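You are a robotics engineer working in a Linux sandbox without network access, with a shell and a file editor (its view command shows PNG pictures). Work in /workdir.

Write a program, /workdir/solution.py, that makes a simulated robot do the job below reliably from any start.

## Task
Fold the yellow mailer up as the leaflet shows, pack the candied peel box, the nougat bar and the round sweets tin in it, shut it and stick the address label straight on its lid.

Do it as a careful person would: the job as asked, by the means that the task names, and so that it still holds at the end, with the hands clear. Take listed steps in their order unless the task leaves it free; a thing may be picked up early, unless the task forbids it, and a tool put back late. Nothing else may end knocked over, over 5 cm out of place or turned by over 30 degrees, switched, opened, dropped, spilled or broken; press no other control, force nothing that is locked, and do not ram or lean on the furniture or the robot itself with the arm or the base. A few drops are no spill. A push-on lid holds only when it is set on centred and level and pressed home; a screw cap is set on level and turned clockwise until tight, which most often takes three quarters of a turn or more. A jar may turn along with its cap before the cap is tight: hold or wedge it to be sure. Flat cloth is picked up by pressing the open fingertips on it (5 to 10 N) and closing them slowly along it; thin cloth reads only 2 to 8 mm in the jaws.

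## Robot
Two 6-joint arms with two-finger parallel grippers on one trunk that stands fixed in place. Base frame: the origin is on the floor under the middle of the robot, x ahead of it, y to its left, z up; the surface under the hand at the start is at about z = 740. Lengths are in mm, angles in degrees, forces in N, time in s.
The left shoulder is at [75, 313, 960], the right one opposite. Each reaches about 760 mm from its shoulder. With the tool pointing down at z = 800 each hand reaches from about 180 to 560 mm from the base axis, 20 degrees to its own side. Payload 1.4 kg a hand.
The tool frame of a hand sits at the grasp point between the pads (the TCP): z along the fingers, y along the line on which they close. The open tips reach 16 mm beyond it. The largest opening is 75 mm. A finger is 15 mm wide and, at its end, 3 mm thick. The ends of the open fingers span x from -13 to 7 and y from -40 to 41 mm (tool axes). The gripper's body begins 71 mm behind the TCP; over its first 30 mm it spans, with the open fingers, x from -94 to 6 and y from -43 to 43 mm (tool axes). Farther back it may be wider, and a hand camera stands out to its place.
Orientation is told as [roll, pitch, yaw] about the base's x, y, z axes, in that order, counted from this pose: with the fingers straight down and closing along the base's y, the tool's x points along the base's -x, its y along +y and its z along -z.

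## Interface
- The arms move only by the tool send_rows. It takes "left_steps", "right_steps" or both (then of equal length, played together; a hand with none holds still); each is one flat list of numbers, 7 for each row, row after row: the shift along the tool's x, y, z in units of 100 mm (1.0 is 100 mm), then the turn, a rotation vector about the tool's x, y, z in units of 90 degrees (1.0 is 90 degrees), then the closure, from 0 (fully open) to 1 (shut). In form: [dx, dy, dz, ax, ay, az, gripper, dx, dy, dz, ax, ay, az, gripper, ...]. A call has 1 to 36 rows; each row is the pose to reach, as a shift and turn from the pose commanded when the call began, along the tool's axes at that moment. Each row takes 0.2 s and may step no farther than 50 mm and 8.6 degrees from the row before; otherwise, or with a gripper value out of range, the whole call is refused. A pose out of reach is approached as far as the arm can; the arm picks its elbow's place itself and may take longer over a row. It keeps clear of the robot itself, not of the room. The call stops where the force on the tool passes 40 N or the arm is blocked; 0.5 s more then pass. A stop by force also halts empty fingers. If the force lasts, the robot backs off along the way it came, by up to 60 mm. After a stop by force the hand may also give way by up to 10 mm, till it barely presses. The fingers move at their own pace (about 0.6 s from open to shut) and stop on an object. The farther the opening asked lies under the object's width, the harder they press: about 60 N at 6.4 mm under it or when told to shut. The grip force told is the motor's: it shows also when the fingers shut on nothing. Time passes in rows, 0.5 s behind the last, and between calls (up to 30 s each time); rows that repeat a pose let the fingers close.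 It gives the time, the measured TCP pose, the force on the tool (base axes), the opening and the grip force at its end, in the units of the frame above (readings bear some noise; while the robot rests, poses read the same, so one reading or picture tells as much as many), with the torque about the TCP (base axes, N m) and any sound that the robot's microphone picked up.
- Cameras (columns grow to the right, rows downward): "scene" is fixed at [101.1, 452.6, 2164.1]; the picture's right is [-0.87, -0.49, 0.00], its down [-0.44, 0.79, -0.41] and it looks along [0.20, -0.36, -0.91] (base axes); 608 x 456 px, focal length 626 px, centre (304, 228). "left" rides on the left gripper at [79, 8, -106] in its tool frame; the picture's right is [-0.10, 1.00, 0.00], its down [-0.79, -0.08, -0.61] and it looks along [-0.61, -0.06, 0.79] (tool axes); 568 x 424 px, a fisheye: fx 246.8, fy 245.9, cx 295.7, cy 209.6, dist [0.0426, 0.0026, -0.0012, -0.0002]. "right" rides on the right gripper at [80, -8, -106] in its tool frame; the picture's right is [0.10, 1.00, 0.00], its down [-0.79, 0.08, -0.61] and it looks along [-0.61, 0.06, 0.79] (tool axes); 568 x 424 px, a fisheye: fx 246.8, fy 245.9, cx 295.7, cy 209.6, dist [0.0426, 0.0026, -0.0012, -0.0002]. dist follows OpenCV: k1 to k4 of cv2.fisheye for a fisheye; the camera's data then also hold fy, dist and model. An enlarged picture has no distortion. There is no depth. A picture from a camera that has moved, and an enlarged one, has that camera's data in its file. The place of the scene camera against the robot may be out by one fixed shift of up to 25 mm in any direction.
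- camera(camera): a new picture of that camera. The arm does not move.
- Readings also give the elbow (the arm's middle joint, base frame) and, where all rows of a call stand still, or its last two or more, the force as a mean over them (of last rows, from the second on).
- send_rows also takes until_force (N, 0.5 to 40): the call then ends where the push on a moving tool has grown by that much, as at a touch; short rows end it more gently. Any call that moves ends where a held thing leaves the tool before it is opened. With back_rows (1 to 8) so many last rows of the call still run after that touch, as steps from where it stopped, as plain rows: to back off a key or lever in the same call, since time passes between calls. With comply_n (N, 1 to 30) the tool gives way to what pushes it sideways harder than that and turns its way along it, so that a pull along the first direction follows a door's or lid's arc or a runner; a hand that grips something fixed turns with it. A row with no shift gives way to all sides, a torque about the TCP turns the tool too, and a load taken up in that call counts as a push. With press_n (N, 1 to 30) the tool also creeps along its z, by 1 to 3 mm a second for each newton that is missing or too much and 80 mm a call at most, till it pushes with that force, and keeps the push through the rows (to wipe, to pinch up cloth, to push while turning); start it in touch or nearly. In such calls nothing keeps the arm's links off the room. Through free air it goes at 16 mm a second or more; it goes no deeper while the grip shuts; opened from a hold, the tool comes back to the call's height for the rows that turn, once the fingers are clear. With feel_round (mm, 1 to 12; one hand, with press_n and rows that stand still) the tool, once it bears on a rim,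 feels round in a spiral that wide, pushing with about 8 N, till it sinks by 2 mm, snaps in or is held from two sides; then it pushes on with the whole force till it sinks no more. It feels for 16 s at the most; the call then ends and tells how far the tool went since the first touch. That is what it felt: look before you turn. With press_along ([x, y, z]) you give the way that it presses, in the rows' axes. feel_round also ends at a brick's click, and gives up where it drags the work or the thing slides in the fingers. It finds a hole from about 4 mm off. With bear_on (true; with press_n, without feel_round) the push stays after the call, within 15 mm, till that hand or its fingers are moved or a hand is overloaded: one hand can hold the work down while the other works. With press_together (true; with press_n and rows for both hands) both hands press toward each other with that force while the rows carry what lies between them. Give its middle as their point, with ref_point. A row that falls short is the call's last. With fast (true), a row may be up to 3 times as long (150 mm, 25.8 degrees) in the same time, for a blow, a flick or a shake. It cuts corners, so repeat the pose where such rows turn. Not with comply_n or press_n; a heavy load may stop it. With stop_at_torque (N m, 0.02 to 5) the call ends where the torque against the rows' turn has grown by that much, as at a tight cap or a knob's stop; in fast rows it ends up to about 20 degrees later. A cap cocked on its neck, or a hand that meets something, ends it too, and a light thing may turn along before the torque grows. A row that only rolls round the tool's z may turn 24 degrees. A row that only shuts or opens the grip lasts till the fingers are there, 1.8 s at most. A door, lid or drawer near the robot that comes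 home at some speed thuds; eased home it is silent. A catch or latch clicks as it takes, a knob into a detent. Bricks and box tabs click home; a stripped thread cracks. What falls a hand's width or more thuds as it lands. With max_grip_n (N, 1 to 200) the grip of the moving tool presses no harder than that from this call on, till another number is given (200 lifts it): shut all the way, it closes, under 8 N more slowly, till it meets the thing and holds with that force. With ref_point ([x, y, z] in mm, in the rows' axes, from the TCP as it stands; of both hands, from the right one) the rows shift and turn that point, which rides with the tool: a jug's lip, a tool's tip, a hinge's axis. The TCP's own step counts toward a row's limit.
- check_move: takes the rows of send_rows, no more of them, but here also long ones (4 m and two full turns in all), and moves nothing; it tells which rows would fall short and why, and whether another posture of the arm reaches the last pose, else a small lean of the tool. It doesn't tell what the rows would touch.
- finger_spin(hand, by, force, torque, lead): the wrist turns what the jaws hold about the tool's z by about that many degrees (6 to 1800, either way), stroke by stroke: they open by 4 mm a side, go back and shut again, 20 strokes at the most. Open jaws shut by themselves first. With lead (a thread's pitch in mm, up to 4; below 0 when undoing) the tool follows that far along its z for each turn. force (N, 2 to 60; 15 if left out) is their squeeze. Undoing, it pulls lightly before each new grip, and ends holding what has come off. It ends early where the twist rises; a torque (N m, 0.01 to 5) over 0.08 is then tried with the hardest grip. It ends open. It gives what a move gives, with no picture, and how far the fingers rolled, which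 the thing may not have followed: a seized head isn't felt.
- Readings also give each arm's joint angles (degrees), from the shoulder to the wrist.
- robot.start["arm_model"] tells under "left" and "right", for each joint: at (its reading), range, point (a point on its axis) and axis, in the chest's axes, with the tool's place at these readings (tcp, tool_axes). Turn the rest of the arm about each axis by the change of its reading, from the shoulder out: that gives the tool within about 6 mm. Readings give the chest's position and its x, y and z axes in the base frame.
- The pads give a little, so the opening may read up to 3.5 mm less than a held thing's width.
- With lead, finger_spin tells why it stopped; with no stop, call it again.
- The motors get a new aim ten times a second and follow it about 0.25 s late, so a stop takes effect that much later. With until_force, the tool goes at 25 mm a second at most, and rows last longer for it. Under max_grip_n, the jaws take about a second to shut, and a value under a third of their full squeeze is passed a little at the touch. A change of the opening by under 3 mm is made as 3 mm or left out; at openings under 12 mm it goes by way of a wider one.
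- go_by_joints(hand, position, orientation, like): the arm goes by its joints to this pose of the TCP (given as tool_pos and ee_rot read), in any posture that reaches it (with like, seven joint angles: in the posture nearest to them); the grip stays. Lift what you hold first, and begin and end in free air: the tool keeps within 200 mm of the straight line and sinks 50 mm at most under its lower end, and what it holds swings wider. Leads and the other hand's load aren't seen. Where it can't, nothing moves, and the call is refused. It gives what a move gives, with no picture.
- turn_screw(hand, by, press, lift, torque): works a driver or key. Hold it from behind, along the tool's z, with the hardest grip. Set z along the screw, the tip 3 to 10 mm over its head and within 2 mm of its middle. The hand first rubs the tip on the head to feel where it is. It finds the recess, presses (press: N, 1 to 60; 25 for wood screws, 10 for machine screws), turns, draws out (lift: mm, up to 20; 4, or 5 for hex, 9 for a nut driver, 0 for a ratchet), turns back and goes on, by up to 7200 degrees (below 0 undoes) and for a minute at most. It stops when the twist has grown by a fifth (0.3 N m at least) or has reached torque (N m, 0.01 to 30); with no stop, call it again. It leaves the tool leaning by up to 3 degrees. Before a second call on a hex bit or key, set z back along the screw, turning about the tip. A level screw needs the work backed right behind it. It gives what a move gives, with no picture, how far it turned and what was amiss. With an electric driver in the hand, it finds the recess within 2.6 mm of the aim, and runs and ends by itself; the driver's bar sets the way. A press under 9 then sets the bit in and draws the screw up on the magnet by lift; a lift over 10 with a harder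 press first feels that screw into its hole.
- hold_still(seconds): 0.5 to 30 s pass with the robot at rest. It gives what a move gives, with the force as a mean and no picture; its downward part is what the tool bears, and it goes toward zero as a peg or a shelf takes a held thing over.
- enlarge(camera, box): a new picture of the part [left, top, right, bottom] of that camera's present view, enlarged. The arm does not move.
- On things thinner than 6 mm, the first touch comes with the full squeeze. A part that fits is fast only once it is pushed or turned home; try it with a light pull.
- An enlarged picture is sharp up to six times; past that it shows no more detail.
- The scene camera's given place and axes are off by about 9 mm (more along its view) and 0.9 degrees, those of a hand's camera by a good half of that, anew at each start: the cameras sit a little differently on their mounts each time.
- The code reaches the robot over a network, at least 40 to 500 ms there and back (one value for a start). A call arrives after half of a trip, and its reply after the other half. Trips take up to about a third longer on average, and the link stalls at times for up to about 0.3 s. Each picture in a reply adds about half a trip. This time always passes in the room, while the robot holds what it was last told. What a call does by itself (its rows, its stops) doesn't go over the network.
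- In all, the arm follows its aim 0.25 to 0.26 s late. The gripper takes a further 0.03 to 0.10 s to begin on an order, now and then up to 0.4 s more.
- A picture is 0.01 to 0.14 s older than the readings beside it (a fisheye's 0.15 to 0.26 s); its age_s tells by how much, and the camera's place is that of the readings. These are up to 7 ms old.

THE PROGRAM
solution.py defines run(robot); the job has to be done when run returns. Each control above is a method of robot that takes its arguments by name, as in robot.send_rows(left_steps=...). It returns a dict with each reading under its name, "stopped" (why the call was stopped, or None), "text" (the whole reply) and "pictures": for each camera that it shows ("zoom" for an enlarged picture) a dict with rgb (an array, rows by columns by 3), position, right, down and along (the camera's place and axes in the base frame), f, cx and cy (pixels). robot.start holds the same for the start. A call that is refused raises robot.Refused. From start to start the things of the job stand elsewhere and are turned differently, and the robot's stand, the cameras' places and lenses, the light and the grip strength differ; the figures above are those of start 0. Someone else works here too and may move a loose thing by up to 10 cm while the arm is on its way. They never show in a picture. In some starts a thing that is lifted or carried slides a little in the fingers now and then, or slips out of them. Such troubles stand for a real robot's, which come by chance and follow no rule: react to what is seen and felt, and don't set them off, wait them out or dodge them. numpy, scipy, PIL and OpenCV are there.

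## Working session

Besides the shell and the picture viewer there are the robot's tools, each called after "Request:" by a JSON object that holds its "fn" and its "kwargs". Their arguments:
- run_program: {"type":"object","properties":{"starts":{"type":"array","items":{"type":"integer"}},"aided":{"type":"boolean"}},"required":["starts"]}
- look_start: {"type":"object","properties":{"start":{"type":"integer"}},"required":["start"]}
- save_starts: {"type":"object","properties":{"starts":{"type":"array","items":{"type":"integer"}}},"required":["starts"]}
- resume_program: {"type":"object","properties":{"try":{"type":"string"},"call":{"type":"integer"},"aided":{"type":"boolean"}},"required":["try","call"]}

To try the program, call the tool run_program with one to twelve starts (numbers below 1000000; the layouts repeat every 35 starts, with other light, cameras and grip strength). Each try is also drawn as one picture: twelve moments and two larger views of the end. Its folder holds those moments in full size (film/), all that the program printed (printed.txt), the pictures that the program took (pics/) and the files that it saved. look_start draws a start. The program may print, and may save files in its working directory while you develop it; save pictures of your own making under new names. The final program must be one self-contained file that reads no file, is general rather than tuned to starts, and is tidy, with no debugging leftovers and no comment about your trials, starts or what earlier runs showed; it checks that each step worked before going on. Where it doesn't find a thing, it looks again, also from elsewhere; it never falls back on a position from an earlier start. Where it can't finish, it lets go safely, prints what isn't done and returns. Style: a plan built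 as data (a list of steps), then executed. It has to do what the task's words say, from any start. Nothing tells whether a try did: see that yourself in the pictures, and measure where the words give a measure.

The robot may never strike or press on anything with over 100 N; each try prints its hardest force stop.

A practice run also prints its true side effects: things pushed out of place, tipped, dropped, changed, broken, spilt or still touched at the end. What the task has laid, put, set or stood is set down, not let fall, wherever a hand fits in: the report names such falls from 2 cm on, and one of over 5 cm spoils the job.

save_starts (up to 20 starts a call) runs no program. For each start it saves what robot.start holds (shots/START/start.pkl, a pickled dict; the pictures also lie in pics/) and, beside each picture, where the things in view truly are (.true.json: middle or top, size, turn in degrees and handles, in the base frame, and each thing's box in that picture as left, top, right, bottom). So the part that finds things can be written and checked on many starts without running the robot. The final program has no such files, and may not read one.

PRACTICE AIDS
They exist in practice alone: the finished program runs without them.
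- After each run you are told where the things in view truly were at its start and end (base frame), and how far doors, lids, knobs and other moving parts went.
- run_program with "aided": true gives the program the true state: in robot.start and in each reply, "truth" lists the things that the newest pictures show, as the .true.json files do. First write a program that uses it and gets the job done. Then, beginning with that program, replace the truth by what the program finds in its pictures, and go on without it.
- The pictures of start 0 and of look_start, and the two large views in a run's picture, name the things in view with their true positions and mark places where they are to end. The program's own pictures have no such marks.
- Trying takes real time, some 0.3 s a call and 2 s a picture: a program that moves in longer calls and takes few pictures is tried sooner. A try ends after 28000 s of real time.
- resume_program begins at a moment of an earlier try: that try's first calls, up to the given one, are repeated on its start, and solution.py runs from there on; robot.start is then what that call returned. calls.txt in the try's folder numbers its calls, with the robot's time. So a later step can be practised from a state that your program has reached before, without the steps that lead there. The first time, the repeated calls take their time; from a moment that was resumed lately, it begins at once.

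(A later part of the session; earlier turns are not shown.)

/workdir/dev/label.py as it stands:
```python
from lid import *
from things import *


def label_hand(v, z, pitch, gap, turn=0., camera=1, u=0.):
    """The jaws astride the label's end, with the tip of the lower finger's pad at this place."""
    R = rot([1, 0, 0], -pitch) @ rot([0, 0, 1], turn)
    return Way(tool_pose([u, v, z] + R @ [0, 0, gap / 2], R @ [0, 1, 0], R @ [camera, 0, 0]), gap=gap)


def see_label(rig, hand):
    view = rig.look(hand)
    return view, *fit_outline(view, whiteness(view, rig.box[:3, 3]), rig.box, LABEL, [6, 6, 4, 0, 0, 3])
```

```bash
cd /workdir; cat solution.py; cat dev/harness.py; cat dev/ctl.py
```

```text
import sys; sys.path.insert(0,'/workdir/dev')
from label import *
from harness import *
def lab(rig):
    return [(t['centre'],t['yaw'],t['tilt'],t['size'],t['foot_top_z']) for t in rig.robot.truth if t['name']=='address label']
def pics(rig,name,c,left=True):
    ims=[rig.zoom([c+[a*60,b*50,0] for a in(-1,1) for b in (-1,1)],0).rgb]; l=lab(rig)
    for h,w in (('right',110),('left',50))[:1+left]:
        arm=rig.arm[h]; v=rig.look(h) if not hasattr(rig,'v'+h) else getattr(rig,'v'+h); setattr(rig,'v'+h,v); p=v.project(c,arm.pose@arm.told_mount@arm.mount)
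        p=np.clip(p,[w,w*.75],[568-w,424-w*.75]); ims.append(rig.look(h,[p[0]-w,p[1]-w*.75,p[0]+w,p[1]+w*.75]).rgb)
    im=np.ascontiguousarray(np.hstack([cv2.resize(i,(608,456)) for i in ims])[:,:,::-1]); cv2.putText(im,f'{rig.robot.n} {name}',(5,18),0,.6,(255,255,255),2)
    cv2.imwrite(f'snap_{rig.robot.n:04d}.png',im); note(rig,name,['right']); log('    ',l)
def run(robot):
    rig=start(robot,Rig,('046',351))
    try:
        L,q=find_label(rig); log(L[:3,3],np.degrees(np.arctan2(L[1,0],L[0,0])),q,lab(rig)); rig.box=L; c=apply(L,[0,-15,10])
        T=tool_pose([330,-110,900],[.25,-1,-.1],[0,0,1]); T=tool_pose([370,-70,880],[0,-1,-1.0],[0,0,1]); log(rig.arm['left'].margin(T))
        rig.move(200,left=rig.route('left',T))
        arm=rig.arm['right']; arm.point=TIP; P=60
        fly(rig,1,label_hand(-75,5,P,30).pose,30,50,1.5)
        v,L2,q=see_label(rig,'right'); log('hand',untwist(inv(L)@L2),q)
        im=v.rgb[:,:,::-1].copy(); cv2.polylines(im,[np.round(v.project(apply(L2,np.c_[LABEL,np.zeros(4)]))).astype(np.int32)],True,(0,0,255)); cv2.imwrite('hand.png',im)
        if q>.4: rig.box=L2
        rig.reach(40,1,right=rig.box@label_hand(-45,-8,P,30).pose); save(rig)
        go(rig,1,[label_hand(-36,-8,P,30)],20,3); pics(rig,'under',c)
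        go(rig,1,[label_hand(-35,-2,P,30),label_hand(-31,5,P,24),label_hand(-27,9,P,16)],20,3); pics(rig,'lifted',c)
        go(rig,1,[label_hand(-27,9,P,0)],20,6,max_grip_n=20); pics(rig,'shut',c); s=(rig.vleft,rig.vright); del rig.vleft,rig.vright; save(rig); rig.vleft,rig.vright=s
        go(rig,1,[label_hand(-20,35,P,0)],25,3); pics(rig,'up',c)
        go(rig,1,[label_hand(-20,90,P,0)],35,3); pics(rig,'up',c+[0,0,45]); del rig.vleft,rig.vright; save(rig)
    except Exception:
        log(traceback.format_exc())
"""Dev only: logs calls, saves the rig's state after each step so a try can be resumed."""
import pickle, os, glob, time, traceback, numpy as np
np.set_printoptions(suppress=True, linewidth=220, precision=1)
LOG = None
def log(*a):
    print(*a, file=LOG, flush=True)
SHORT = {'front wall':'F','back wall':'B','right front ear':'rfe','left front ear':'lfe','right back ear':'rbe','left back ear':'lbe','right outer wall':'rO','left outer wall':'lO',
 'right wall top':'rT','left wall top':'lT','right inner wall':'rI','left inner wall':'lI','right lid wing':'rW','left lid wing':'lW'}
def angles(truth):
    out = []
    for t in truth or []:
        n = t['name'].replace('yellow mailer ', '')
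        if 'now' in t and abs(t['now']) > 1.6: out.append(f"{SHORT.get(n, n)}={t['now']:.{int(abs(t['now'])<10)}f}")
        if t['name'] == 'yellow mailer': out.append(f"box={t['centre'][0]:.0f},{t['centre'][1]:.0f},{t['yaw']:.0f},t{t['tilt']}")
    return ' '.join(sorted(out))
class Spy:
    def __init__(s, robot, n=0):
        s._r, s.n, s.start, s.Refused, s.truth, s.t = robot, n, robot.start, robot.Refused, robot.start.get('truth'), 0
    def __getattr__(s, name):
        f = getattr(s._r, name)
        def call(**kw):
            s.n += 1
            r = f(**kw)
            s.truth = r.get('truth', s.truth); s.t = r.get('time_s', s.t)
            extra = [l for l in r['text'].split('\n') if not l.startswith(('time_s', 'left_', 'right_', 'chest', 'left joints', 'right joints', 'taken')) and 'times; it has' not in l and not l.startswith(('stops so far', 'stopped in row'))]
            if extra or r['stopped']: log(f'   !{s.n} {name}', r['stopped'], extra)
            return r
        return call
def start(robot, Rig, state=None):
    global LOG
    LOG = open('log.txt', 'w')
    if state:
        run, n = state
        rig = pickle.load(open(glob.glob(f'/workdir/runs/{run}*/state_{n}.pkl')[0], 'rb'))
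        rig.robot = Spy(robot, n); rig.__dict__.setdefault('clicks', 0)
        for a in rig.arm.values(): a.__dict__.setdefault('point', np.array([0, 0, 16.])); a.__dict__.setdefault('gap', 75 * (1 - a.__dict__.get('grip', 0)))
    else:
        rig = Rig(Spy(robot))
    return rig
def save(rig, name=''):
    spy = rig.robot; rig.robot = None; reply = rig.reply
    rig.reply = {k: v for k, v in reply.items() if k not in ('pictures', 'truth')}
    rig.view = rig.votes = None
    pickle.dump(rig, open(f'state_{spy.n}.pkl', 'wb')); rig.robot = spy
    log(f'== {name} call {spy.n} t={spy.t}', angles(spy.truth))
def note(rig, name='', hands=('left', 'right')):
    B = np.linalg.inv(rig.box); s = ''
    for h in hands:
        a = rig.arm[h]; p = B @ a.pose; g = B @ a.goal; tip = (p[:3, :3] @ a.point + p[:3, 3]).round(); lean = np.degrees(np.arctan2(-p[:2, 2], -p[2, 2]))
        V = lambda x: ','.join(f'{k:.0f}' for k in x)
        s += f" {h[0]}:({V(tip)}) e({V(tip - (g[:3, 3] + g[:3, :3] @ a.point))}) L({V(lean)}) w{a.width:.1f} f{np.linalg.norm(rig.reply[h + '_force']):.0f}"
    record(rig)
    log(f'{rig.robot.n} {name}{s} |', angles(rig.robot.truth))
DATA = []
def record(rig):
    r = rig.reply
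    DATA.append({h: dict(told=a.told.copy(), q=a.q.copy(), F=r.get(h + '_mean force', r[h + '_force']), M=r[h + '_wrist_torque']) for h, a in rig.arm.items()})
    pickle.dump(DATA, open('data.pkl', 'wb'))
def snap(rig, name, half=200, centre=(0, 40, 40), hands=()):
    import cv2
    from kin import apply
    c = np.array(centre); 
    v = rig.zoom(apply(rig.box, [c + [a * half, b * half * .8, 0] for a in (-1, 1) for b in (-1, 1)]), 0)
    ims = [v.rgb] + [cv2.resize(rig.look(h).rgb, (611, 456)) for h in hands]
    im = np.ascontiguousarray(np.hstack(ims)[:, :, ::-1]); cv2.putText(im, f'{rig.robot.n} {name}', (5, 18), 0, .6, (255, 255, 255), 2)
    cv2.imwrite(f'snap_{rig.robot.n:04d}.png', im)
    note(rig, name)
def overlay(rig, name='', hands=()):
    import cv2
    v, m = rig.view, rig.mailer
    im = np.ascontiguousarray(v.rgb[:, :, ::-1]).copy()
    for c in m.corners(m.state, v.pose[:3, 3]): cv2.polylines(im, [np.round(v.project(c) * 16).astype(np.int32)], True, (255, 60, 0), 1, cv2.LINE_AA, 4)
    im = np.hstack([cv2.resize(im, (608, 456))] + [cv2.resize(rig.look(h).rgb[:, :, ::-1], (611, 456)) for h in hands])
    cv2.putText(im, f'{rig.robot.n} {name}', (5, 18), 0, .6, (255, 255, 255), 2)
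    cv2.imwrite(f'snap_{rig.robot.n:04d}.png', im)
def seen(rig, name='', pic=True, hands=(), **spans):
    from mailer import locate
    t = time.process_time(); q = locate(rig, **spans); s = rig.mailer.state
    log(f'{rig.robot.n} SEE {name} {q} {time.process_time()-t:.1f}s', ' '.join(f'{k}={s[k]:.1f}' for k in ['x', 'y', 'yaw', *spans]), '|', angles(rig.robot.truth))
    if pic: overlay(rig, name, hands)
def attach(rig):
    from mailer import Mailer, colour_split
    from kin import apply
    rig.mailer = Mailer(rig.box)
    rig.split = colour_split(rig.zoom(np.vstack(rig.mailer.corners(rig.mailer.state)), 14), rig.mailer); log('split', rig.split)
from vis import *
import re
from collections import namedtuple

HANDS = ('left', 'right')
STIFFNESS = np.radians([80, 80, 80, 10, 10, 10.])      # N m a degree
FRICTION = np.array([0.3, 1.0, 0.65, 0.75, 0.6, 0.55])    # degrees by which each joint trails its order


OPEN = 75.
Way = namedtuple('Way', 'pose force gap', defaults=((0, 0, 0), None))     # where to be, how to push there, the jaws' opening


class Trouble(Exception):
    """A step that can't be carried on."""


def gravity(hand, q):
    """Torque (N m) that the arm's own weight puts on each joint."""
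    P, A, T = arm_frames(hand, q)
    masses = [(1.4, (P[1] + P[2]) / 2, 1), (1.0, (P[2] + P[3]) / 2, 2), (0.4, (P[3] + P[4]) / 2, 3), (0.35, P[4], 4),
              (0.65, apply(T, [-35, 0, -95]), 5)]
    return np.array([sum(9.81e-3 * m * ((c - P[j])[0] * A[j, 1] - (c - P[j])[1] * A[j, 0]) for m, c, k in masses if k >= j)
                     for j in range(6)])


def between(A, B, t):
    d = untwist(inv(A) @ B)
    return A @ twist(d * t)


def distance(A, B):
    d = untwist(inv(A) @ B)
    return np.linalg.norm(d[:3]), np.linalg.norm(d[3:])


TIP = np.array([0, 0, 16.])
BULK = np.array([(87, 0, -117, 26), (-44, 0, -166, 55), (-44, 0, -110, 32), *[(x, y, -64, 10) for x in (-90, 0) for y in (-55, 55)]])   # balls round a hand
DECK = np.array([(40, 0, 872), (120, 410, 22)])       # its middle and half its size


class Arm:
    """One arm: what it reads, where its tool truly is, and what it was last told."""

    def __init__(self, hand, reply):
        self.hand = hand
        self.offset, self.flex, self.play = np.zeros(6), np.array([0, .1, .1, .8, .8, 0]), 0.25
        self.mount = np.eye(4)
        self.heading = np.zeros(6)
        self.slack, self.q = 0., None
        self.read(reply)
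        self.told = self.reading.copy()
        self.goal, self.force, self.gap, self.point = self.pose, np.zeros(3), OPEN, TIP

    def read(self, reply):
        self.reading = rigid(rpy2R(reply[self.hand + '_ee_rot']), reply[self.hand + '_tool_pos'])
        self.width = reply[self.hand + '_grip_width']
        q = np.delete(reply[self.hand + '_joint angles'], 2)
        fine = arm_joints(self.hand, self.reading)
        q = fine if fine is not None and np.abs(fine - q).max() < 0.3 else q
        if self.q is not None:
            self.slack = float(np.clip(self.slack + (q[0] - self.q[0]) / 0.25, -1, 1))
        self.q = q

    def restart(self):
        """After a call that was cut short, the motors aim at where the arm stands."""
        self.force, self.heading = np.zeros(3), np.zeros(6)
        self.told, self.goal = self.reading.copy(), self.pose
        self.ordered = self.aimed = self.q.copy()

    def error(self, q, slack):
        """True joint angles less the read ones, in free air."""
        return self.offset + self.flex * gravity(self.hand, q) - np.eye(6)[0] * self.play * slack

    def torque(self, q, force):
        """What each joint has to give (N m) for this push of the tool."""
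        P, A, T = arm_frames(self.hand, q)
        return np.sum(np.cross(apply(T, self.point) - P, force) * A, 1) * 1e-3

    @property
    def softness(self):
        """How far the tool gives to a push, in mm a newton."""
        levers = np.array([self.torque(self.q, way) for way in np.eye(3)])
        return np.radians(levers * (1 / STIFFNESS + self.flex)) @ levers.T * 1e3

    @property
    def pose(self):
        return arm_frames(self.hand, self.q + self.error(self.q, self.slack) - self.flex * self.torque(self.q, self.force))[2]

    @property
    def tip(self):
        return apply(self.pose, TIP)

    def margin(self, T):
        """What is left at a true pose to the nearest joint limit (degrees) or to the robot's deck (mm)."""
        q = arm_joints(self.hand, T)
        if q is None:
            return -99.
        parts = np.vstack([apply(T, BULK[:, :3]), arm_frames(self.hand, q)[0][3]])
        deck = np.linalg.norm(np.maximum(np.abs(parts - DECK[0]) - DECK[1], 0), axis=1) - np.r_[BULK[:, 3], 45]
        q = q - self.offset
        return float(min(*(np.minimum(q - LIMITS[:, 0], LIMITS[:, 1] - q) - [0, 0, 16, 0, 0, 0]), *deck))

    def orders(self, ways):
        """Poses to tell the motors, so that the tool passes these true poses and pushes with these forces."""
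        out, at, heading, slack = [], self.q.copy(), self.heading.copy(), self.slack
        for T, force, _ in ways:
            true = arm_joints(self.hand, T)
            if true is None:
                raise Trouble(f'the {self.hand} arm is too short for its path')
            q = true - self.error(true, slack)
            if abs(q[0] - at[0]) > 0.3:
                slack = np.sign(q[0] - at[0])
                q = true - self.error(true, slack)
            moved = np.abs(q - at) > 0.12
            heading = np.where(moved, np.sign(q - at), heading)
            at = np.where(moved, q, at)
            give = self.torque(true, force) * (1 / STIFFNESS + self.flex)
            order = np.clip(q + heading * FRICTION + give, LIMITS[:, 0] + 4, LIMITS[:, 1] - 4)
            out.append(arm_frames(self.hand, order)[2])
        self.heading, self.aimed, self.ordered = heading, q, order
        return out


class Rig:
    """Both arms and the cameras."""

    def __init__(self, robot):
        self.robot, self.reply = robot, robot.start
        self.arm = {h: Arm(h, robot.start) for h in HANDS}
        self.scene = View(robot.start['pictures']['scene'])
        self.clicks = 0

    def take(self, reply):
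        self.reply = reply
        self.clicks += sum(line.count('click') for line in reply['text'].splitlines() if line.startswith('heard'))
        for arm in self.arm.values():
            arm.read(reply)

    def wait(self, seconds):
        self.take(self.robot.hold_still(seconds=seconds))

    def move(self, speed=150., settle=0, options=None, again=3, **paths):
        """Take the tools through waypoints (one, or a list): each a true pose, or a Way."""
        dense = {}
        for h, path in paths.items():
            arm = self.arm[h]
            ways = [Way(arm.goal, arm.force, arm.gap)]
            for way in path if isinstance(path, list) else [path]:
                way = way if isinstance(way, Way) else Way(way)
                ways.append(way._replace(force=np.array(way.force, float), gap=ways[-1].gap if way.gap is None else way.gap))
            costs = [max(d / speed, a / min(speed / 3, 32), np.linalg.norm(p.force - q.force) / 20, abs(p.gap - q.gap) / 100) / 0.2
                     for p, q in zip(ways, ways[1:]) for d, a in [distance(p.pose, q.pose)]]
            dense[h] = (ways, np.r_[0, np.cumsum(np.maximum(costs, 1e-6))])
        count = max(int(np.ceil(marks[-1] - 1e-3)) for _, marks in dense.values()) or 1
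        rows = {}
        for h, (ways, marks) in dense.items():
            rows[h] = []
            for t in np.interp(np.linspace(0, marks[-1], count + 1)[1:], marks, np.arange(len(ways))):
                k = min(int(t), len(ways) - 2)
                p, q, t = ways[k], ways[k + 1], t - k
                gap = p.gap + t * (q.gap - p.gap)
                rows[h].append(Way(between(p.pose, q.pose, t), p.force + t * (q.force - p.force), q.gap if gap < 12 else gap))
        rest = self.play(rows, settle, options or {})
        if rest and again > 0:
            blocked = 'passed its limit' in self.why
            self.move(min(speed, 100) / 2 if blocked else speed, settle, options, again - (3 if blocked else 1), **rest)
        elif rest:
            raise Trouble('a hand met something in its way')

    def play(self, rows, settle, options):
        """Send the rows; where a stop on force cuts them short, tell which are left."""
        told = {h: self.arm[h].orders(ways) for h, ways in rows.items()}
        last, steps = {h: self.arm[h].told for h in rows}, []
        for k in range(len(next(iter(rows.values())))):
            n = max(int(max(d / 48, a / 8.3)) + 1 for d, a in (distance(last[h], told[h][k]) for h in rows))
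            steps += [{h: (between(last[h], told[h][k], (i + 1) / n), rows[h][k].gap, k) for h in rows} for i in range(n)]
            last = {h: told[h][k] for h in rows}
        steps += [steps[-1]] * settle
        for h, ways in rows.items():
            self.arm[h].goal, self.arm[h].force, self.arm[h].gap = ways[-1]
        for first in range(0, len(steps), 36):
            part = steps[first:first + 36]
            self.take(self.robot.send_rows(**options, **{
                h + '_steps': [float(x) for step in part for x in (*untwist(inv(self.arm[h].told) @ step[h][0]) / [100, 100, 100, 90, 90, 90],
                                                                   np.clip(1 - step[h][1] / OPEN, 0, 1))] for h in rows}))
            for h in rows:
                self.arm[h].told = part[-1][h][0]
            short = [h for h in HANDS if self.reply['stopped'] or f'{h} hand out of reach' in self.reply['text']]
            holding = {h: Way(a.goal, a.force) for h, a in self.arm.items() if h in short and h not in rows and a.force.any()}
            for h in short:
                self.arm[h].restart()
            why = self.reply['stopped'] or ''
            row = re.search(r'row (\d+).*(passed its limit|left the tool)', why)
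            if holding:
                self.move(30, again=0, **holding)
            self.why = why
            if short:
                return row and {h: rows[h][part[max(int(row[1]) - 2, 0)][h][2]:] for h in rows}

    def trim(self, hand, gain=1.):
        """In free air and at rest: learn what the motors were truly told from where the arm has got to."""
        arm = self.arm[hand]
        arm.told = arm_frames(hand, arm.ordered + gain * (arm.q - arm.aimed))[2]

    def reach(self, speed=150., within=1.5, **paths):
        """Move through free air, and correct till the fingertips are there."""
        self.move(speed, 2, **paths)
        paths = {h: self.arm[h].goal for h in paths}
        for _ in range(3):
            misses = {h: np.linalg.norm(self.arm[h].tip - apply(T, TIP)) for h, T in paths.items()}
            if max(misses.values()) > max(within, 25):
                raise Trouble('a hand met something in its way')
            for h in paths:
                self.trim(h)
            paths = {h: T for h, T in paths.items() if misses[h] > within or distance(self.arm[h].pose, T)[1] > max(within, 1.5)}
            if not paths:
                return
            self.move(speed, 1, **paths)

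    def route(self, hand, *poses):
        """Poses on the way through these ones, with the joints turning evenly between them."""
        joints = [arm_joints(hand, T) for T in (self.arm[hand].goal, *poses)]
        if any(q is None for q in joints):
            raise Trouble(f'the {hand} arm is too short for its path')
        return [arm_frames(hand, a + (b - a) * t)[2] for a, b in zip(joints, joints[1:]) for t in np.linspace(0, 1, 9)[1:]]

    def look(self, camera, box=None):
        """A new picture, with the camera where it truly is."""
        if box is None:
            view = View(self.robot.camera(camera=camera)['pictures'][camera])
        else:
            view = View(self.robot.enlarge(camera=camera, box=[int(x) for x in box])['pictures']['zoom'])
        if camera == 'scene':
            view.pose = self.scene.pose.copy()
        else:
            arm = self.arm[camera]
            view.pose = arm.pose @ arm.told_mount @ arm.mount
        return view

    def zoom(self, points, margin=10):
        """The scene camera's picture of the part where these points lie."""
        px = self.scene.project(points)
        height, width = self.scene.rgb.shape[:2]
        low, high = np.clip(px.min(0) - margin, 0, [width - 40, height - 40]), np.clip(px.max(0) + margin, 40, [width, height])
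        return self.look('scene', [*low, *high])


def tool_pose(tip, along, straight):
    """Tool pose with the fingertips' middle at `tip`, the fingers `along`, and their straight edge (the camera's side) toward `straight`."""
    z = np.asarray(along, float) / np.linalg.norm(along)
    x = np.asarray(straight, float) - z * (np.asarray(straight, float) @ z)
    x /= np.linalg.norm(x)
    return rigid(np.array([x, np.cross(z, x), z]).T, np.asarray(tip, float) - 16 * z)


def park_pose(hand):
    return tool_pose([230, -470 * SIDE[hand], 960], [0, 0, -1], [-1, 0, 0])


def survey_poses(arm, blank):
    """Poses from which a hand's camera sees the flat blank, with the joints well spread."""
    s, poses = SIDE[arm.hand], []
    out = blank[:3, 3] - [60, -300 * s, TABLE]
    out /= np.linalg.norm(out)
    across = np.cross([0, 0, s], out)
    for ahead, aside, height, lean, tilt, spin in [(-70, -60, 150, 0, 0, -40), (-110, 10, 90, 35, -20, -10), (-20, -70, 80, 25, 30, 50),
                                                   (20, 0, 110, 10, 0, 0), (40, 60, 90, 40, 15, 30), (-40, 80, 100, 15, -25, -45),
                                                   (-60, 20, 70, 50, 20, -20), (-30, -30, 130, 0, -10, 80)]:
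        R = rot(out, -s * tilt) @ rot(np.cross(out, [0, 0, 1]), lean) @ rot([0, 0, s], spin)
        T = tool_pose(blank[:3, 3] + ahead * out + aside * across + [0, 0, height], R @ [0, 0, -1], R @ -out)
        if arm.margin(T) > 8:
            poses.append(T)
    return poses


def calibrate(rig, blank, sights, tips):
    """Fit both arms' errors, the hand cameras' mounts and the blank's pose to what the cameras saw."""
    loads = [gravity(h, q) for h, q, _, _ in sights]
    usual = np.r_[np.zeros(6), [.1, .1, .8, .8], .25, np.zeros(6)]
    spread = np.r_[np.full(6, 2.), [.08, .15, .6, .6], .1, [4, 4, 10, .7, .7, .7]]

    def unpack(x):
        for h, part in zip(HANDS, x[3:].reshape(2, -1)):
            arm, p = rig.arm[h], usual + spread * part
            arm.offset, arm.flex, arm.play, arm.mount = p[:6], np.r_[0, p[6:10], 0], p[10], twist(p[11:])
        return blank @ twist([x[0] * 20, x[1] * 20, 0, 0, 0, x[2] * 1.5])

    def misfits(x):
        T, out = unpack(x), []
        for (h, q, slack, camera), load in zip(sights, loads):
            arm = rig.arm[h]
            model = arm_frames(h, q + arm.offset + arm.flex * load - np.eye(6)[0] * arm.play * slack)[2]
            out.append(untwist(inv(model) @ T @ camera @ inv(arm.told_mount @ arm.mount)))
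        return np.array(out)

    def errors(x):
        out = [np.ravel(misfits(x) / [1.2, 1.2, 1.2, .3, .3, .3]), x]
        for h, view, points, px in tips:
            arm = rig.arm[h]
            out.append(np.ravel(view.project(points, arm.told_mount @ arm.mount) - px) / 1.)
        return np.concatenate(out)

    x = least_squares(errors, np.zeros(3 + 2 * len(usual)), loss='soft_l1', f_scale=2., max_nfev=12).x
    return unpack(x), np.linalg.norm(misfits(x)[:, :3], axis=1)


def survey(rig):
    """Find the flat blank, and use it as a target to calibrate the arms and the cameras."""
    rig.reach(220, 30, **{h: park_pose(h) for h in HANDS})
    view = rig.look('scene')
    blank, score = find_blank(view)
    rig.scene.pose = fit_camera(view, blank, (8, 4, 2))[0]
    view = rig.zoom(apply(blank, np.c_[OUTLINE, 0 * OUTLINE[:, 0]]))
    rig.scene.pose, misfit, seen = fit_camera(view, blank, (6, 3, 2))
    sights, tips = [], []
    for h in HANDS:
        arm, closeups = rig.arm[h], []
        for T in survey_poses(arm, blank):
            rig.move(220, 4, **{h: T})
            raw = View(rig.robot.camera(camera=h)['pictures'][h])
            arm.told_mount = inv(arm.reading) @ raw.told
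            pose, misfit, seen = fit_camera(raw, blank, (40, 25, 12, 6, 3, 2))
            if seen.sum() > 70 and np.median(np.abs(misfit)) < 0.7:
                sights.append((h, arm.q.copy(), arm.slack, inv(blank) @ pose))
            if len(closeups) < 3:
                closeups.append(View(rig.robot.enlarge(camera=h, box=[206, 130, 386, 260])['pictures']['zoom']))
        close = closeups[0]
        close.pose, close.bright = arm.told_mount, np.max([c.bright for c in closeups], 0)
        found = fingertips(close, np.eye(4), arm.width)
        if found:
            tips.append((h, close, *found))
        rig.trim(h)
        rig.move(220, **{h: [between(arm.goal, park_pose(h), 0.4) + rigid(np.zeros((3, 3)), [0, 0, 40]) - np.diag([0, 0, 0, 1]), park_pose(h)]})
    placed, misfit = calibrate(rig, blank, sights, tips)
    rig.scene.pose = placed @ inv(blank) @ rig.scene.pose
    for arm in rig.arm.values():
        arm.goal = arm.pose
    rig.box = placed
    rig.debug = dict(sights=sights, tips=[(h, a, b) for h, _, a, b in tips], misfit=misfit)


def hand_pose(tip, straight, u=0., v=0., point=TIP):
    """Tool pose with its `point` at `tip` and its body leaning by these angles toward +u and +v."""
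    T = tool_pose(tip, [-np.tan(np.radians(u)), -np.tan(np.radians(v)), -1], straight)
    return T @ rigid(p=TIP - np.asarray(point))


def aim(tip, side, lean, azimuth=0., roll=0., point=TIP):
    """Tool pose with its `point` at `tip`, leaning toward that side (1: +u) and from there by `azimuth` toward +v; its camera is toward
    the robot, and `roll` turns the camera up."""
    R = rot([0, 0, side], azimuth) @ rot([0, side, 0], lean) @ rot([0, 0, -side], roll)
    return tool_pose(tip, R @ [0, 0, -1], R @ [0, -1, 0]) @ rigid(p=TIP - np.asarray(point))
```

```bash
cd /workdir; cat dev/kin.py dev/vis.py dev/mailer.py
```

```text
import numpy as np, cv2
from scipy.spatial.transform import Rotation as Rot
from scipy.optimize import least_squares

DOWN = np.diag([-1., 1., -1.])
SIDE = {'left': -1, 'right': 1}
LIMITS = np.array([[-148, 173], [-88, 118], [2, 175], [-88, 88], [2, 178], [-118, 118]], float)


def rot(axis, degrees):
    axis = np.asarray(axis, float)
    return Rot.from_rotvec(axis / np.linalg.norm(axis) * degrees, degrees=True).as_matrix()


def rpy2R(rpy):
    return Rot.from_euler('xyz', rpy, degrees=True).as_matrix() @ DOWN


def R2rpy(R):
    return Rot.from_matrix(R @ DOWN).as_euler('xyz', degrees=True)


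def rigid(R=np.eye(3), p=(0, 0, 0)):
    T = np.eye(4)
    T[:3, :3], T[:3, 3] = R, p
    return T


def twist(x):
    """Rigid motion from a shift (mm) and a rotation vector (degrees)."""
    return rigid(Rot.from_rotvec(np.radians(x[3:6])).as_matrix(), x[:3])


def untwist(T):
    return np.r_[T[:3, 3], Rot.from_matrix(T[:3, :3]).as_rotvec(degrees=True)]


def apply(T, X):
    return np.asarray(X, float) @ T[:3, :3].T + T[:3, 3]


inv = np.linalg.inv


def arm_frames(hand, q):
    """Points and axes of the six joints, and the tool's pose, in the base frame."""
    s = SIDE[hand]
    points = np.array([[60, 0, 0], [80, 0, 0], [80, 0, 264], [20, 0, 509], [20, 0, 583], [20, 0, 583.]]) + [0, -300 * s, 960]
    axes = np.array([[0, 0, s], [0, 1, 0], [0, 1, 0], [0, 1, 0], [s, 0, 0], [0, 1, 0.]])
    T, P, A = np.eye(4), [], []
    for p, a, angle in zip(points, axes, np.radians(q)):
        P.append(apply(T, p))
        A.append(T[:3, :3] @ a)
        R = cv2.Rodrigues(a * angle)[0]
        T = T @ rigid(R, p - R @ p)
    tool = rigid(np.array([[1, 0, 0], [0, 0, s], [0, -s, 0.]]), [64, -133.7 * s, 1543])
    return np.array(P), np.array(A), T @ tool


def arm_joints(hand, T):
    """Joint angles of the elbow-up posture for a tool pose, or None where the arm is too short."""
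    s = SIDE[hand]
    wrist = apply(T, [-44, 0, -166.3]) - [60, -300 * s, 960]
    heading = np.arctan2(wrist[1], wrist[0])
    out, across = np.array([np.cos(heading), np.sin(heading), 0]), np.array([-np.sin(heading), np.cos(heading), 0])
    z = T[:3, 2]
    pitch = np.arctan2(z @ out, z[2])
    if pitch < -0.5:
        pitch += 2 * np.pi
    q5 = np.arccos(np.clip(s * (z @ across), -1, 1))
    r, h = wrist @ out - 20 - 74 * np.sin(pitch), wrist[2] - 74 * np.cos(pitch)
    upper, fore, crank = 264., np.hypot(245, 60), np.arctan2(60, 245)
    c = (r * r + h * h - upper ** 2 - fore ** 2) / (2 * upper * fore)
    if abs(c) > 1:
        return None
    bend = np.arccos(c)
    q2 = np.arctan2(r, h) - np.arctan2(fore * np.sin(bend), upper + fore * np.cos(bend))
    q3 = bend + crank
    q = np.degrees([s * heading, q2, q3, pitch - q2 - q3, q5, 0])
    R = arm_frames(hand, q)[2][:3, :3].T @ T[:3, :3]
    q[5] = s * np.degrees(np.arctan2(R[1, 0], R[0, 0]))
    return q


def joint_margin(hand, T):
    q = arm_joints(hand, T)
    return -99. if q is None else float(np.min(np.minimum(q - LIMITS[:, 0], LIMITS[:, 1] - q)))
from kin import *

CARD = 2.7          # thickness of the card


class View:
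    """A picture with its camera; `pose` takes camera axes (right, down, along) to the base frame."""

    def __init__(self, picture):
        self.rgb = picture['rgb']
        R = Rot.from_matrix(np.array([picture['right'], picture['down'], picture['along']]).T).as_matrix()
        self.told = rigid(R, picture['position'])
        self.pose = self.told.copy()
        self.f = np.array([picture['f'], picture.get('fy', picture['f'])])
        self.centre = np.array([picture['cx'], picture['cy']]) - 0.5
        self.dist = picture.get('dist')
        smooth = cv2.GaussianBlur(self.rgb.astype(np.float32), (0, 0), 0.7)
        r, g, b = smooth[..., 0], smooth[..., 1], smooth[..., 2]
        self.bright = np.maximum(r, g)
        self.yellow = (g - b) / (r + g + b + 30) * 3

    def project(self, X, pose=None):
        pose = self.pose if pose is None else pose
        c = (np.asarray(X, float) - pose[:3, 3]) @ pose[:3, :3]
        if self.dist is None:
            return c[..., :2] / c[..., 2:] * self.f + self.centre
        r = np.hypot(c[..., 0], c[..., 1]) + 1e-9
        t = np.minimum(np.arctan2(r, c[..., 2]), 1.6)
        k = self.dist
        d = t * (1 + t ** 2 * (k[0] + t ** 2 * (k[1] + t ** 2 * (k[2] + t ** 2 * k[3]))))
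        return c[..., :2] * (d / r)[..., None] * self.f + self.centre

    def sample(self, image, px, outside=0):
        px = np.asarray(px, np.float32)
        flat = px.reshape(px.shape[0], -1, 2)
        out = cv2.remap(image, flat[..., 0], flat[..., 1], cv2.INTER_LINEAR, borderValue=outside)
        return out.reshape(px.shape[:-1] + image.shape[2:])


HALF = [(0, -115.5), (7.5, -118.5), (11, -126.3), (84.9, -126.3), (84.9, -124.5), (109.5, -122.5), (134.4, -108.5), (134.4, -60.5),
        (130.5, -56.5), (86, -56.5), (86, -54.5), (93, -54.8), (161.3, -54.8), (161.3, -51), (237.9, -48), (237.9, 48), (161.3, 51),
        (161.3, 54.8), (93, 54.8), (86, 54.5), (86, 56.5), (130.5, 56.5), (134.4, 60.5), (134.4, 108.5), (109.5, 122.8), (84.9, 124.5), (84.9, 126.8),
        (76.6, 126.8), (76.6, 129), (88, 130.5), (99, 135), (110, 142), (125, 156), (140, 173), (140, 201.5), (76.6, 223.5), (76.6, 229.6),
        (71.8, 229.6), (71.8, 274), (70, 284), (65.5, 290.5), (58, 294.8), (49, 296), (0, 296)]
OUTLINE = np.array(HALF + [(-u, v) for u, v in HALF[-2:0:-1]])


def edge_samples(polygon, step=5., shortest=10.):
    """Points along a counter-clockwise polygon's longer sides, with their outward normals."""
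    points, normals, ids = [], [], []
    for i, (a, b) in enumerate(zip(polygon, np.roll(polygon, -1, 0))):
        length = np.linalg.norm(b - a)
        if length >= shortest:
            d = (b - a) / length
            for t in np.linspace(3, length - 3, int(length / step)):
                points.append(a + t * d)
                normals.append([d[1], -d[0]])
                ids.append(i)
    return np.array(points), np.array(normals), np.array(ids)


def blank_samples():
    p, n, ids = edge_samples(OUTLINE)
    slit = (np.abs(np.abs(p[:, 1]) - 55.5) < 3) & (np.abs(p[:, 0]) < 138)
    tab = (np.abs(p[:, 0]) > 237) & (np.abs(np.abs(p[:, 1]) - 28) < 13)
    keep = ~slit & ~tab
    return np.c_[p[keep], np.full(keep.sum(), CARD)], np.c_[n[keep], np.zeros(keep.sum())], ids[keep]


def find_edges(view, pose, X, N, reach):
    """Where yellow ends near each model point: pixels, image normals and which were found."""
    px = view.project(X, pose)
    along = view.project(X + np.cross([0, 0, 1.], N), pose) - px
    n = np.c_[along[:, 1], -along[:, 0]]
    n /= np.linalg.norm(n, axis=1, keepdims=True) + 1e-9
    n *= np.sign(np.sum(n * (view.project(X + N, pose) - px), 1, keepdims=True))
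    ts = np.arange(-reach - 3, reach + 3.01, 0.5)
    line = px[:, None] + ts[None, :, None] * n[:, None]
    y, v = view.sample(view.yellow, line), view.sample(view.bright, line)
    drop = (y[:, 4:-8] - y[:, 8:-4]) * (np.minimum(v[:, :-12], v[:, 12:]) > 0.45 * v[:, :-12].clip(90))
    k = np.argmax(drop, 1).clip(1, drop.shape[1] - 2)
    i = np.arange(len(k))
    a, b, c = drop[i, k - 1], drop[i, k], drop[i, k + 1]
    t = ts[k + 6] + 0.5 * np.clip((a - c) / (2 * np.minimum(a - 2 * b + c, -1e-6)), -1, 1)
    return px + t[:, None] * n, n, (b > 0.1) & (b >= np.maximum(a, c))


def fit_camera(view, T, reaches=(20, 10, 5, 3, 2)):
    """Camera pose that lays the flat blank at T over its picture."""
    X, N, _ = blank_samples()
    X, N = apply(T, X), N @ T[:3, :3].T
    pose = view.pose
    for reach in reaches:
        px, n, ok = find_edges(view, pose, X, N, reach)
        def errors(x):
            return np.r_[np.sum((view.project(X[ok], pose @ twist(x)) - px[ok]) * n[ok], 1), x * 0.003]
        fit = least_squares(errors, np.zeros(6), loss='cauchy', f_scale=reach / 5, x_scale=[1, 1, 1, .2, .2, .2])
        pose = pose @ twist(fit.x)
    return pose, fit.fun[:-6], ok


TABLE = 740.


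def flat_pose(x, y, yaw, z=TABLE):
    return rigid(rot([0, 0, 1], yaw), [x, y, z])


def top_view(view, image, T, half, step):
    """The picture as seen from straight above on the plane z = 0 of T; rows run along v, columns along u."""
    uu, vv = np.meshgrid(np.arange(-half[0], half[0] + 1e-6, step), np.arange(-half[1], half[1] + 1e-6, step))
    return view.sample(image, view.project(apply(T, np.stack([uu, vv, 0 * uu], -1))))


def find_blank(view):
    """Pose of the flat blank by its outline, and how well it matches (0 to 1)."""
    step, half, size = 5., 650, 330
    field = top_view(view, view.yellow * (view.bright > 60), flat_pose(400, 0, 0, TABLE + CARD), (half, half), step)
    field = np.clip(field, np.percentile(field[field > 0], 60), None).astype(np.float32)
    best = (-1, None)
    for yaw in range(0, 360, 3):
        shape = np.zeros((int(2 * size / step) + 1,) * 2, np.float32)
        corners = (OUTLINE @ rot([0, 0, 1], yaw)[:2, :2].T + size) / step
        cv2.fillPoly(shape, [np.round(corners * 16).astype(np.int32)], 1, shift=4)
        rim = cv2.dilate(shape, np.ones((11, 11))) - shape
        score = cv2.matchTemplate(field, shape / shape.sum() - rim / rim.sum(), cv2.TM_CCORR)
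        _, top, _, (i, j) = cv2.minMaxLoc(score)
        if top > best[0]:
            best = (top, flat_pose(400 - half + size + i * step, -half + size + j * step, yaw))
    return best[1], best[0]


def fingertips(view, tool, width):
    """The two fingertips in a hand camera's picture: model points (tool axes) and their pixels."""
    tips = np.array([[6, s * (width / 2 + 1), 16] for s in (-1, 1)])
    guess = view.project(apply(tool, tips))
    up = np.array([guess[1, 1] - guess[0, 1], guess[0, 0] - guess[1, 0]])
    up /= np.linalg.norm(up)
    dark = (view.bright < 0.42 * np.percentile(view.bright, 75)).astype(np.uint8)
    core = cv2.morphologyEx(dark, cv2.MORPH_OPEN, np.ones((7, 7)))
    count, labels = cv2.connectedComponents(core)
    found = []
    for tip, px in zip(tips, guess):
        i, j = np.round(view.project(apply(tool, tip + [-8, 0, -22]))).astype(int)
        near = labels[max(j - 40, 0):j + 40, max(i - 60, 0):i + 60]
        if not near.any():
            return None
        finger = (labels == np.bincount(near[near > 0]).argmax()).astype(np.uint8)
        pts = np.argwhere(cv2.dilate(finger, np.ones((5, 5))) & dark)[:, ::-1].astype(float)
        height = pts @ up
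        end = pts[height > height.max() - 3].mean(0)
        found.append(end + up * (height.max() - end @ up))
    found = np.array(found)
    return (tips, found) if np.abs(found - guess).max() < 70 else None
from ctl import *


def rectangle(u0, u1, v0, v1):
    return np.array([(u0, v0), (u1, v0), (u1, v1), (u0, v1)], float)


def panel_table():
    """Each panel's parent, a point on its crease, the crease's axis and its outline, all as the blank lies flat."""
    ear = np.array([(84.9, 56.5), (130.5, 56.5), (134.4, 60.5), (134.4, 108.5), (109.5, 122.8), (84.9, 124.5)])
    wing = np.array([(76.6, 129), (88, 130.5), (99, 135), (110, 142), (125, 156), (140, 173), (140, 201.5), (76.6, 223.5)])
    tuck = np.array([(-71.8, 229.6), (71.8, 229.6), (71.8, 274), (69, 286), (61, 293.5), (49, 296), (-49, 296), (-61, 293.5), (-69, 286), (-71.8, 274)])
    table = {'base': (None, (0, 54), (-1, 0, 0), rectangle(-88.3, 88.3, -54, 54)),
             'F': ('base', (0, -54), (-1, 0, 0), np.array([(-84.9, -126.3), (-11, -126.3), (0, -115.5), (11, -126.3), (84.9, -126.3), (84.9, -54), (-84.9, -54)])),
             'B': ('base', (0, 54), (1, 0, 0), rectangle(-84.9, 84.9, 54, 127)),
             'lid': ('B', (0, 127), (1, 0, 0), rectangle(-76.6, 76.6, 127, 229.6)),
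             'tuck': ('lid', (0, 229.6), (1, 0, 0), tuck)}
    for s, n in ((1, 'r'), (-1, 'l')):
        for name, parent, u, outline in [('fe', 'F', 84.9, ear * [1, -1]), ('be', 'B', 84.9, ear), ('W', 'lid', 76.6, wing),
                                         ('O', 'base', 88.3, rectangle(88.3, 161.3, -54.8, 54.8)),
                                         ('T', n + 'O', 161.3, rectangle(161.3, 168.2, -51, 51)),
                                         ('I', n + 'T', 168.2, np.array([(168.2, -51), (238, -48), (238, 48), (168.2, 51)]))]:
            table[n + name] = (parent, (s * u, 0), (0, -s, 0), outline * [s, 1])
    return table


PANELS = panel_table()


def panel_frames(angles):
    """For each panel, the motion that takes it from the flat blank to its folded place."""
    frames = {None: np.eye(4)}
    for name, (parent, point, axis, _) in PANELS.items():
        R = cv2.Rodrigues(np.radians(angles.get(name, 0.)) * np.array(axis, float))[0]
        point = np.array([*point, CARD / 2])
        frames[name] = frames[parent] @ rigid(R, point - R @ point)
    return frames


def rim_samples():
    out = {}
    for name, (_, _, _, outline) in PANELS.items():
        if cv2.contourArea(outline.astype(np.float32), True) < 0:
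            outline = outline[::-1]
        p, n, _ = edge_samples(outline, 5., 6.5) if name[1:] != 'T' else (np.zeros((0, 2)),) * 3
        keep = ~((np.abs(p[:, 0]) > 237) & (np.abs(np.abs(p[:, 1]) - 28) < 13))
        out[name] = np.c_[p, np.zeros(len(p))][keep], np.c_[-n[:, 1], n[:, 0], np.zeros(len(p))][keep]
    return out


RIMS = rim_samples()


class Mailer:
    """Where the mailer stands and how far each crease is folded: x, y, yaw and an angle for each panel."""

    def __init__(self, pose):
        self.state = {'x': pose[0, 3], 'y': pose[1, 3], 'yaw': np.degrees(np.arctan2(pose[1, 0], pose[0, 0]))}

    @property
    def pose(self):
        return flat_pose(self.state['x'], self.state['y'], self.state['yaw'])

    @staticmethod
    def frames(state):
        pose = flat_pose(state['x'], state['y'], state['yaw'])
        return {name: pose @ T for name, T in panel_frames(state).items() if name}

    def faces(self, state, eye):
        """Each panel's frame, on that face of the card which is turned toward the eye."""
        return {name: T @ rigid(p=[0, 0, 0.3 + (CARD - 0.6) * (T[:3, 2] @ (eye - T[:3, 3]) > 0)]) for name, T in self.frames(state).items()}

    def corners(self, state, eye=(0, 0, 2000)):
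        return [apply(T, np.c_[PANELS[name][3], np.zeros(len(PANELS[name][3]))]) for name, T in self.faces(state, eye).items()]

    def silhouette(self, view, state, scale=1.):
        corners = self.corners(state, view.pose[:3, 3])
        px = np.round(((view.project(np.vstack(corners)) + 0.5) * scale - 0.5) * 16).astype(np.int32)
        mask = np.zeros((np.array(view.bright.shape) * scale).astype(int), np.uint8)
        for outline in np.split(px, np.cumsum([len(c) for c in corners])[:-1]):
            cv2.fillPoly(mask, [outline], 1, shift=4)
        return mask

    def rim(self, state, eye):
        frames = self.faces(state, eye)
        return (np.vstack([apply(frames[name], p) for name, (p, _) in RIMS.items()]),
                np.vstack([d @ frames[name][:3, :3].T for name, (_, d) in RIMS.items()]))

    def search(self, view, votes, spans, rounds=2):
        """Try each free value in turn over its span, for the silhouette that covers the yellow best."""
        small = cv2.resize(votes, None, fx=0.5, fy=0.5, interpolation=cv2.INTER_AREA)
        start = dict(self.state)
        for k in range(rounds):
            for name, span in spans.items():
                values = self.state.get(name, 0.) + np.linspace(-span, span, 13) / (1 + 2 * k)
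                scores = [np.sum(small[:m.shape[0], :m.shape[1]] * m) - 6 * ((x - start.get(name, 0.)) / span) ** 2 for x in values
                          for m in [self.silhouette(view, {**self.state, name: x}, 0.5)]]
                self.state[name] = values[np.argmax(scores)]

    def refine(self, view, votes, spans, reaches=(8, 4, 2)):
        """Lay the silhouette's rim on the yellow's edges; tells how many of its points in sight were met, and of how many."""
        names, start, eye = list(spans), dict(self.state), view.pose[:3, 3]
        usual, spread = np.array([start.get(n, 0.) for n in names]), np.array([spans[n] for n in names], float)
        for reach in reaches:
            X, D = self.rim(self.state, eye)
            px = view.project(X)
            along = view.project(X + D) - px
            n = np.c_[along[:, 1], -along[:, 0]] / (np.linalg.norm(along, axis=1, keepdims=True) + 1e-9)
            mask = self.silhouette(view, self.state).astype(np.float32)
            cover = view.sample(mask, px[:, None] + np.array([-7, -3, 3, 7])[None, :, None] * n[:, None])
            side = cover[:, :2].mean(1) - cover[:, 2:].mean(1)
            n *= np.sign(side)[:, None]
            ts = np.arange(-reach - 3, reach + 3.01, 0.5)
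            line = px[:, None] + ts[None, :, None] * n[:, None]
            y, known = view.sample(view.yellow, line), view.sample(votes, line) != 0
            drop = y[:, 4:-8] - y[:, 8:-4]
            k = np.argmax(drop, 1).clip(1, drop.shape[1] - 2)
            a, b, c = (drop[np.arange(len(k)), k + i] for i in (-1, 0, 1))
            edge = px + (ts[k + 6] + 0.5 * np.clip((a - c) / (2 * np.minimum(a - 2 * b + c, -1e-6)), -1, 1))[:, None] * n
            sight = (np.abs(side) > 0.9) & known[:, 0] & known[:, -1]
            ok = sight & (b > 0.12) & (b >= np.maximum(a, c))

            def errors(x):
                at = view.project(self.rim({**start, **dict(zip(names, usual + spread * x))}, eye)[0][ok])
                return np.r_[np.sum((at - edge[ok]) * n[ok], 1), x * 0.7]
            now = (np.array([self.state.get(n, 0.) for n in names]) - usual) / spread
            fit = least_squares(errors, now, loss='cauchy', f_scale=reach / 3, max_nfev=5, diff_step=None)
            self.state.update(zip(names, usual + spread * fit.x))
        return int(np.sum(np.abs(fit.fun[:ok.sum()]) < 1.2)), int(sight.sum())


def bridge_flutes(view, near):
    """Paint over the card's cut edges where there is card on both sides of them."""
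    size = int(2.6 * view.f[0] / np.linalg.norm(near - view.pose[:3, 3])) * 2 + 3
    view.yellow = cv2.morphologyEx(cv2.GaussianBlur(view.yellow, (0, 0), 0.6), cv2.MORPH_CLOSE, cv2.getStructuringElement(cv2.MORPH_ELLIPSE, (size, size)))


def yellow_votes(view, split):
    """For each pixel: 1 where the card is, -1 where the table is, 0 for what may hide the card (dark, white or grey)."""
    smooth = cv2.GaussianBlur(view.rgb.astype(np.float32), (0, 0), 1.2)
    total = smooth.sum(2) + 30
    warm = (smooth[..., 0] - smooth[..., 2]) / total
    return np.where(view.yellow > split[0], 1, np.where((warm > split[1]) & (view.bright > split[2]), -1, 0)).astype(np.float32)


def colour_split(view, mailer):
    """Limits between the card, the table and the robot, from a picture in which the mailer's place is known."""
    mask = mailer.silhouette(view, mailer.state)
    inside = cv2.erode(mask, np.ones((7, 7))) > 0
    around = (cv2.dilate(mask, np.ones((31, 31))) > 0) & (cv2.dilate(mask, np.ones((9, 9))) == 0)
    r, g, b = np.median(view.rgb[around].astype(float), 0)
    return (np.median(view.yellow[inside]) + np.median(view.yellow[around])) / 2, 0.62 * (r - b) / (r + g + b + 30), 0.35 * r


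def locate(rig, **spans):
    """Look where the mailer is now; `spans` tells which creases may have moved, and how far."""
    box = rig.mailer
    view = rig.zoom(np.vstack(box.corners(box.state)), 14)
    bridge_flutes(view, rig.box[:3, 3])
    votes = yellow_votes(view, rig.split)
    spans = {'x': 18, 'y': 18, 'yaw': 9, **spans}
    box.search(view, votes, spans)
    met, seen = box.refine(view, votes, spans)
    rig.box, rig.view, rig.votes = box.pose, view, votes
    return met, seen
```

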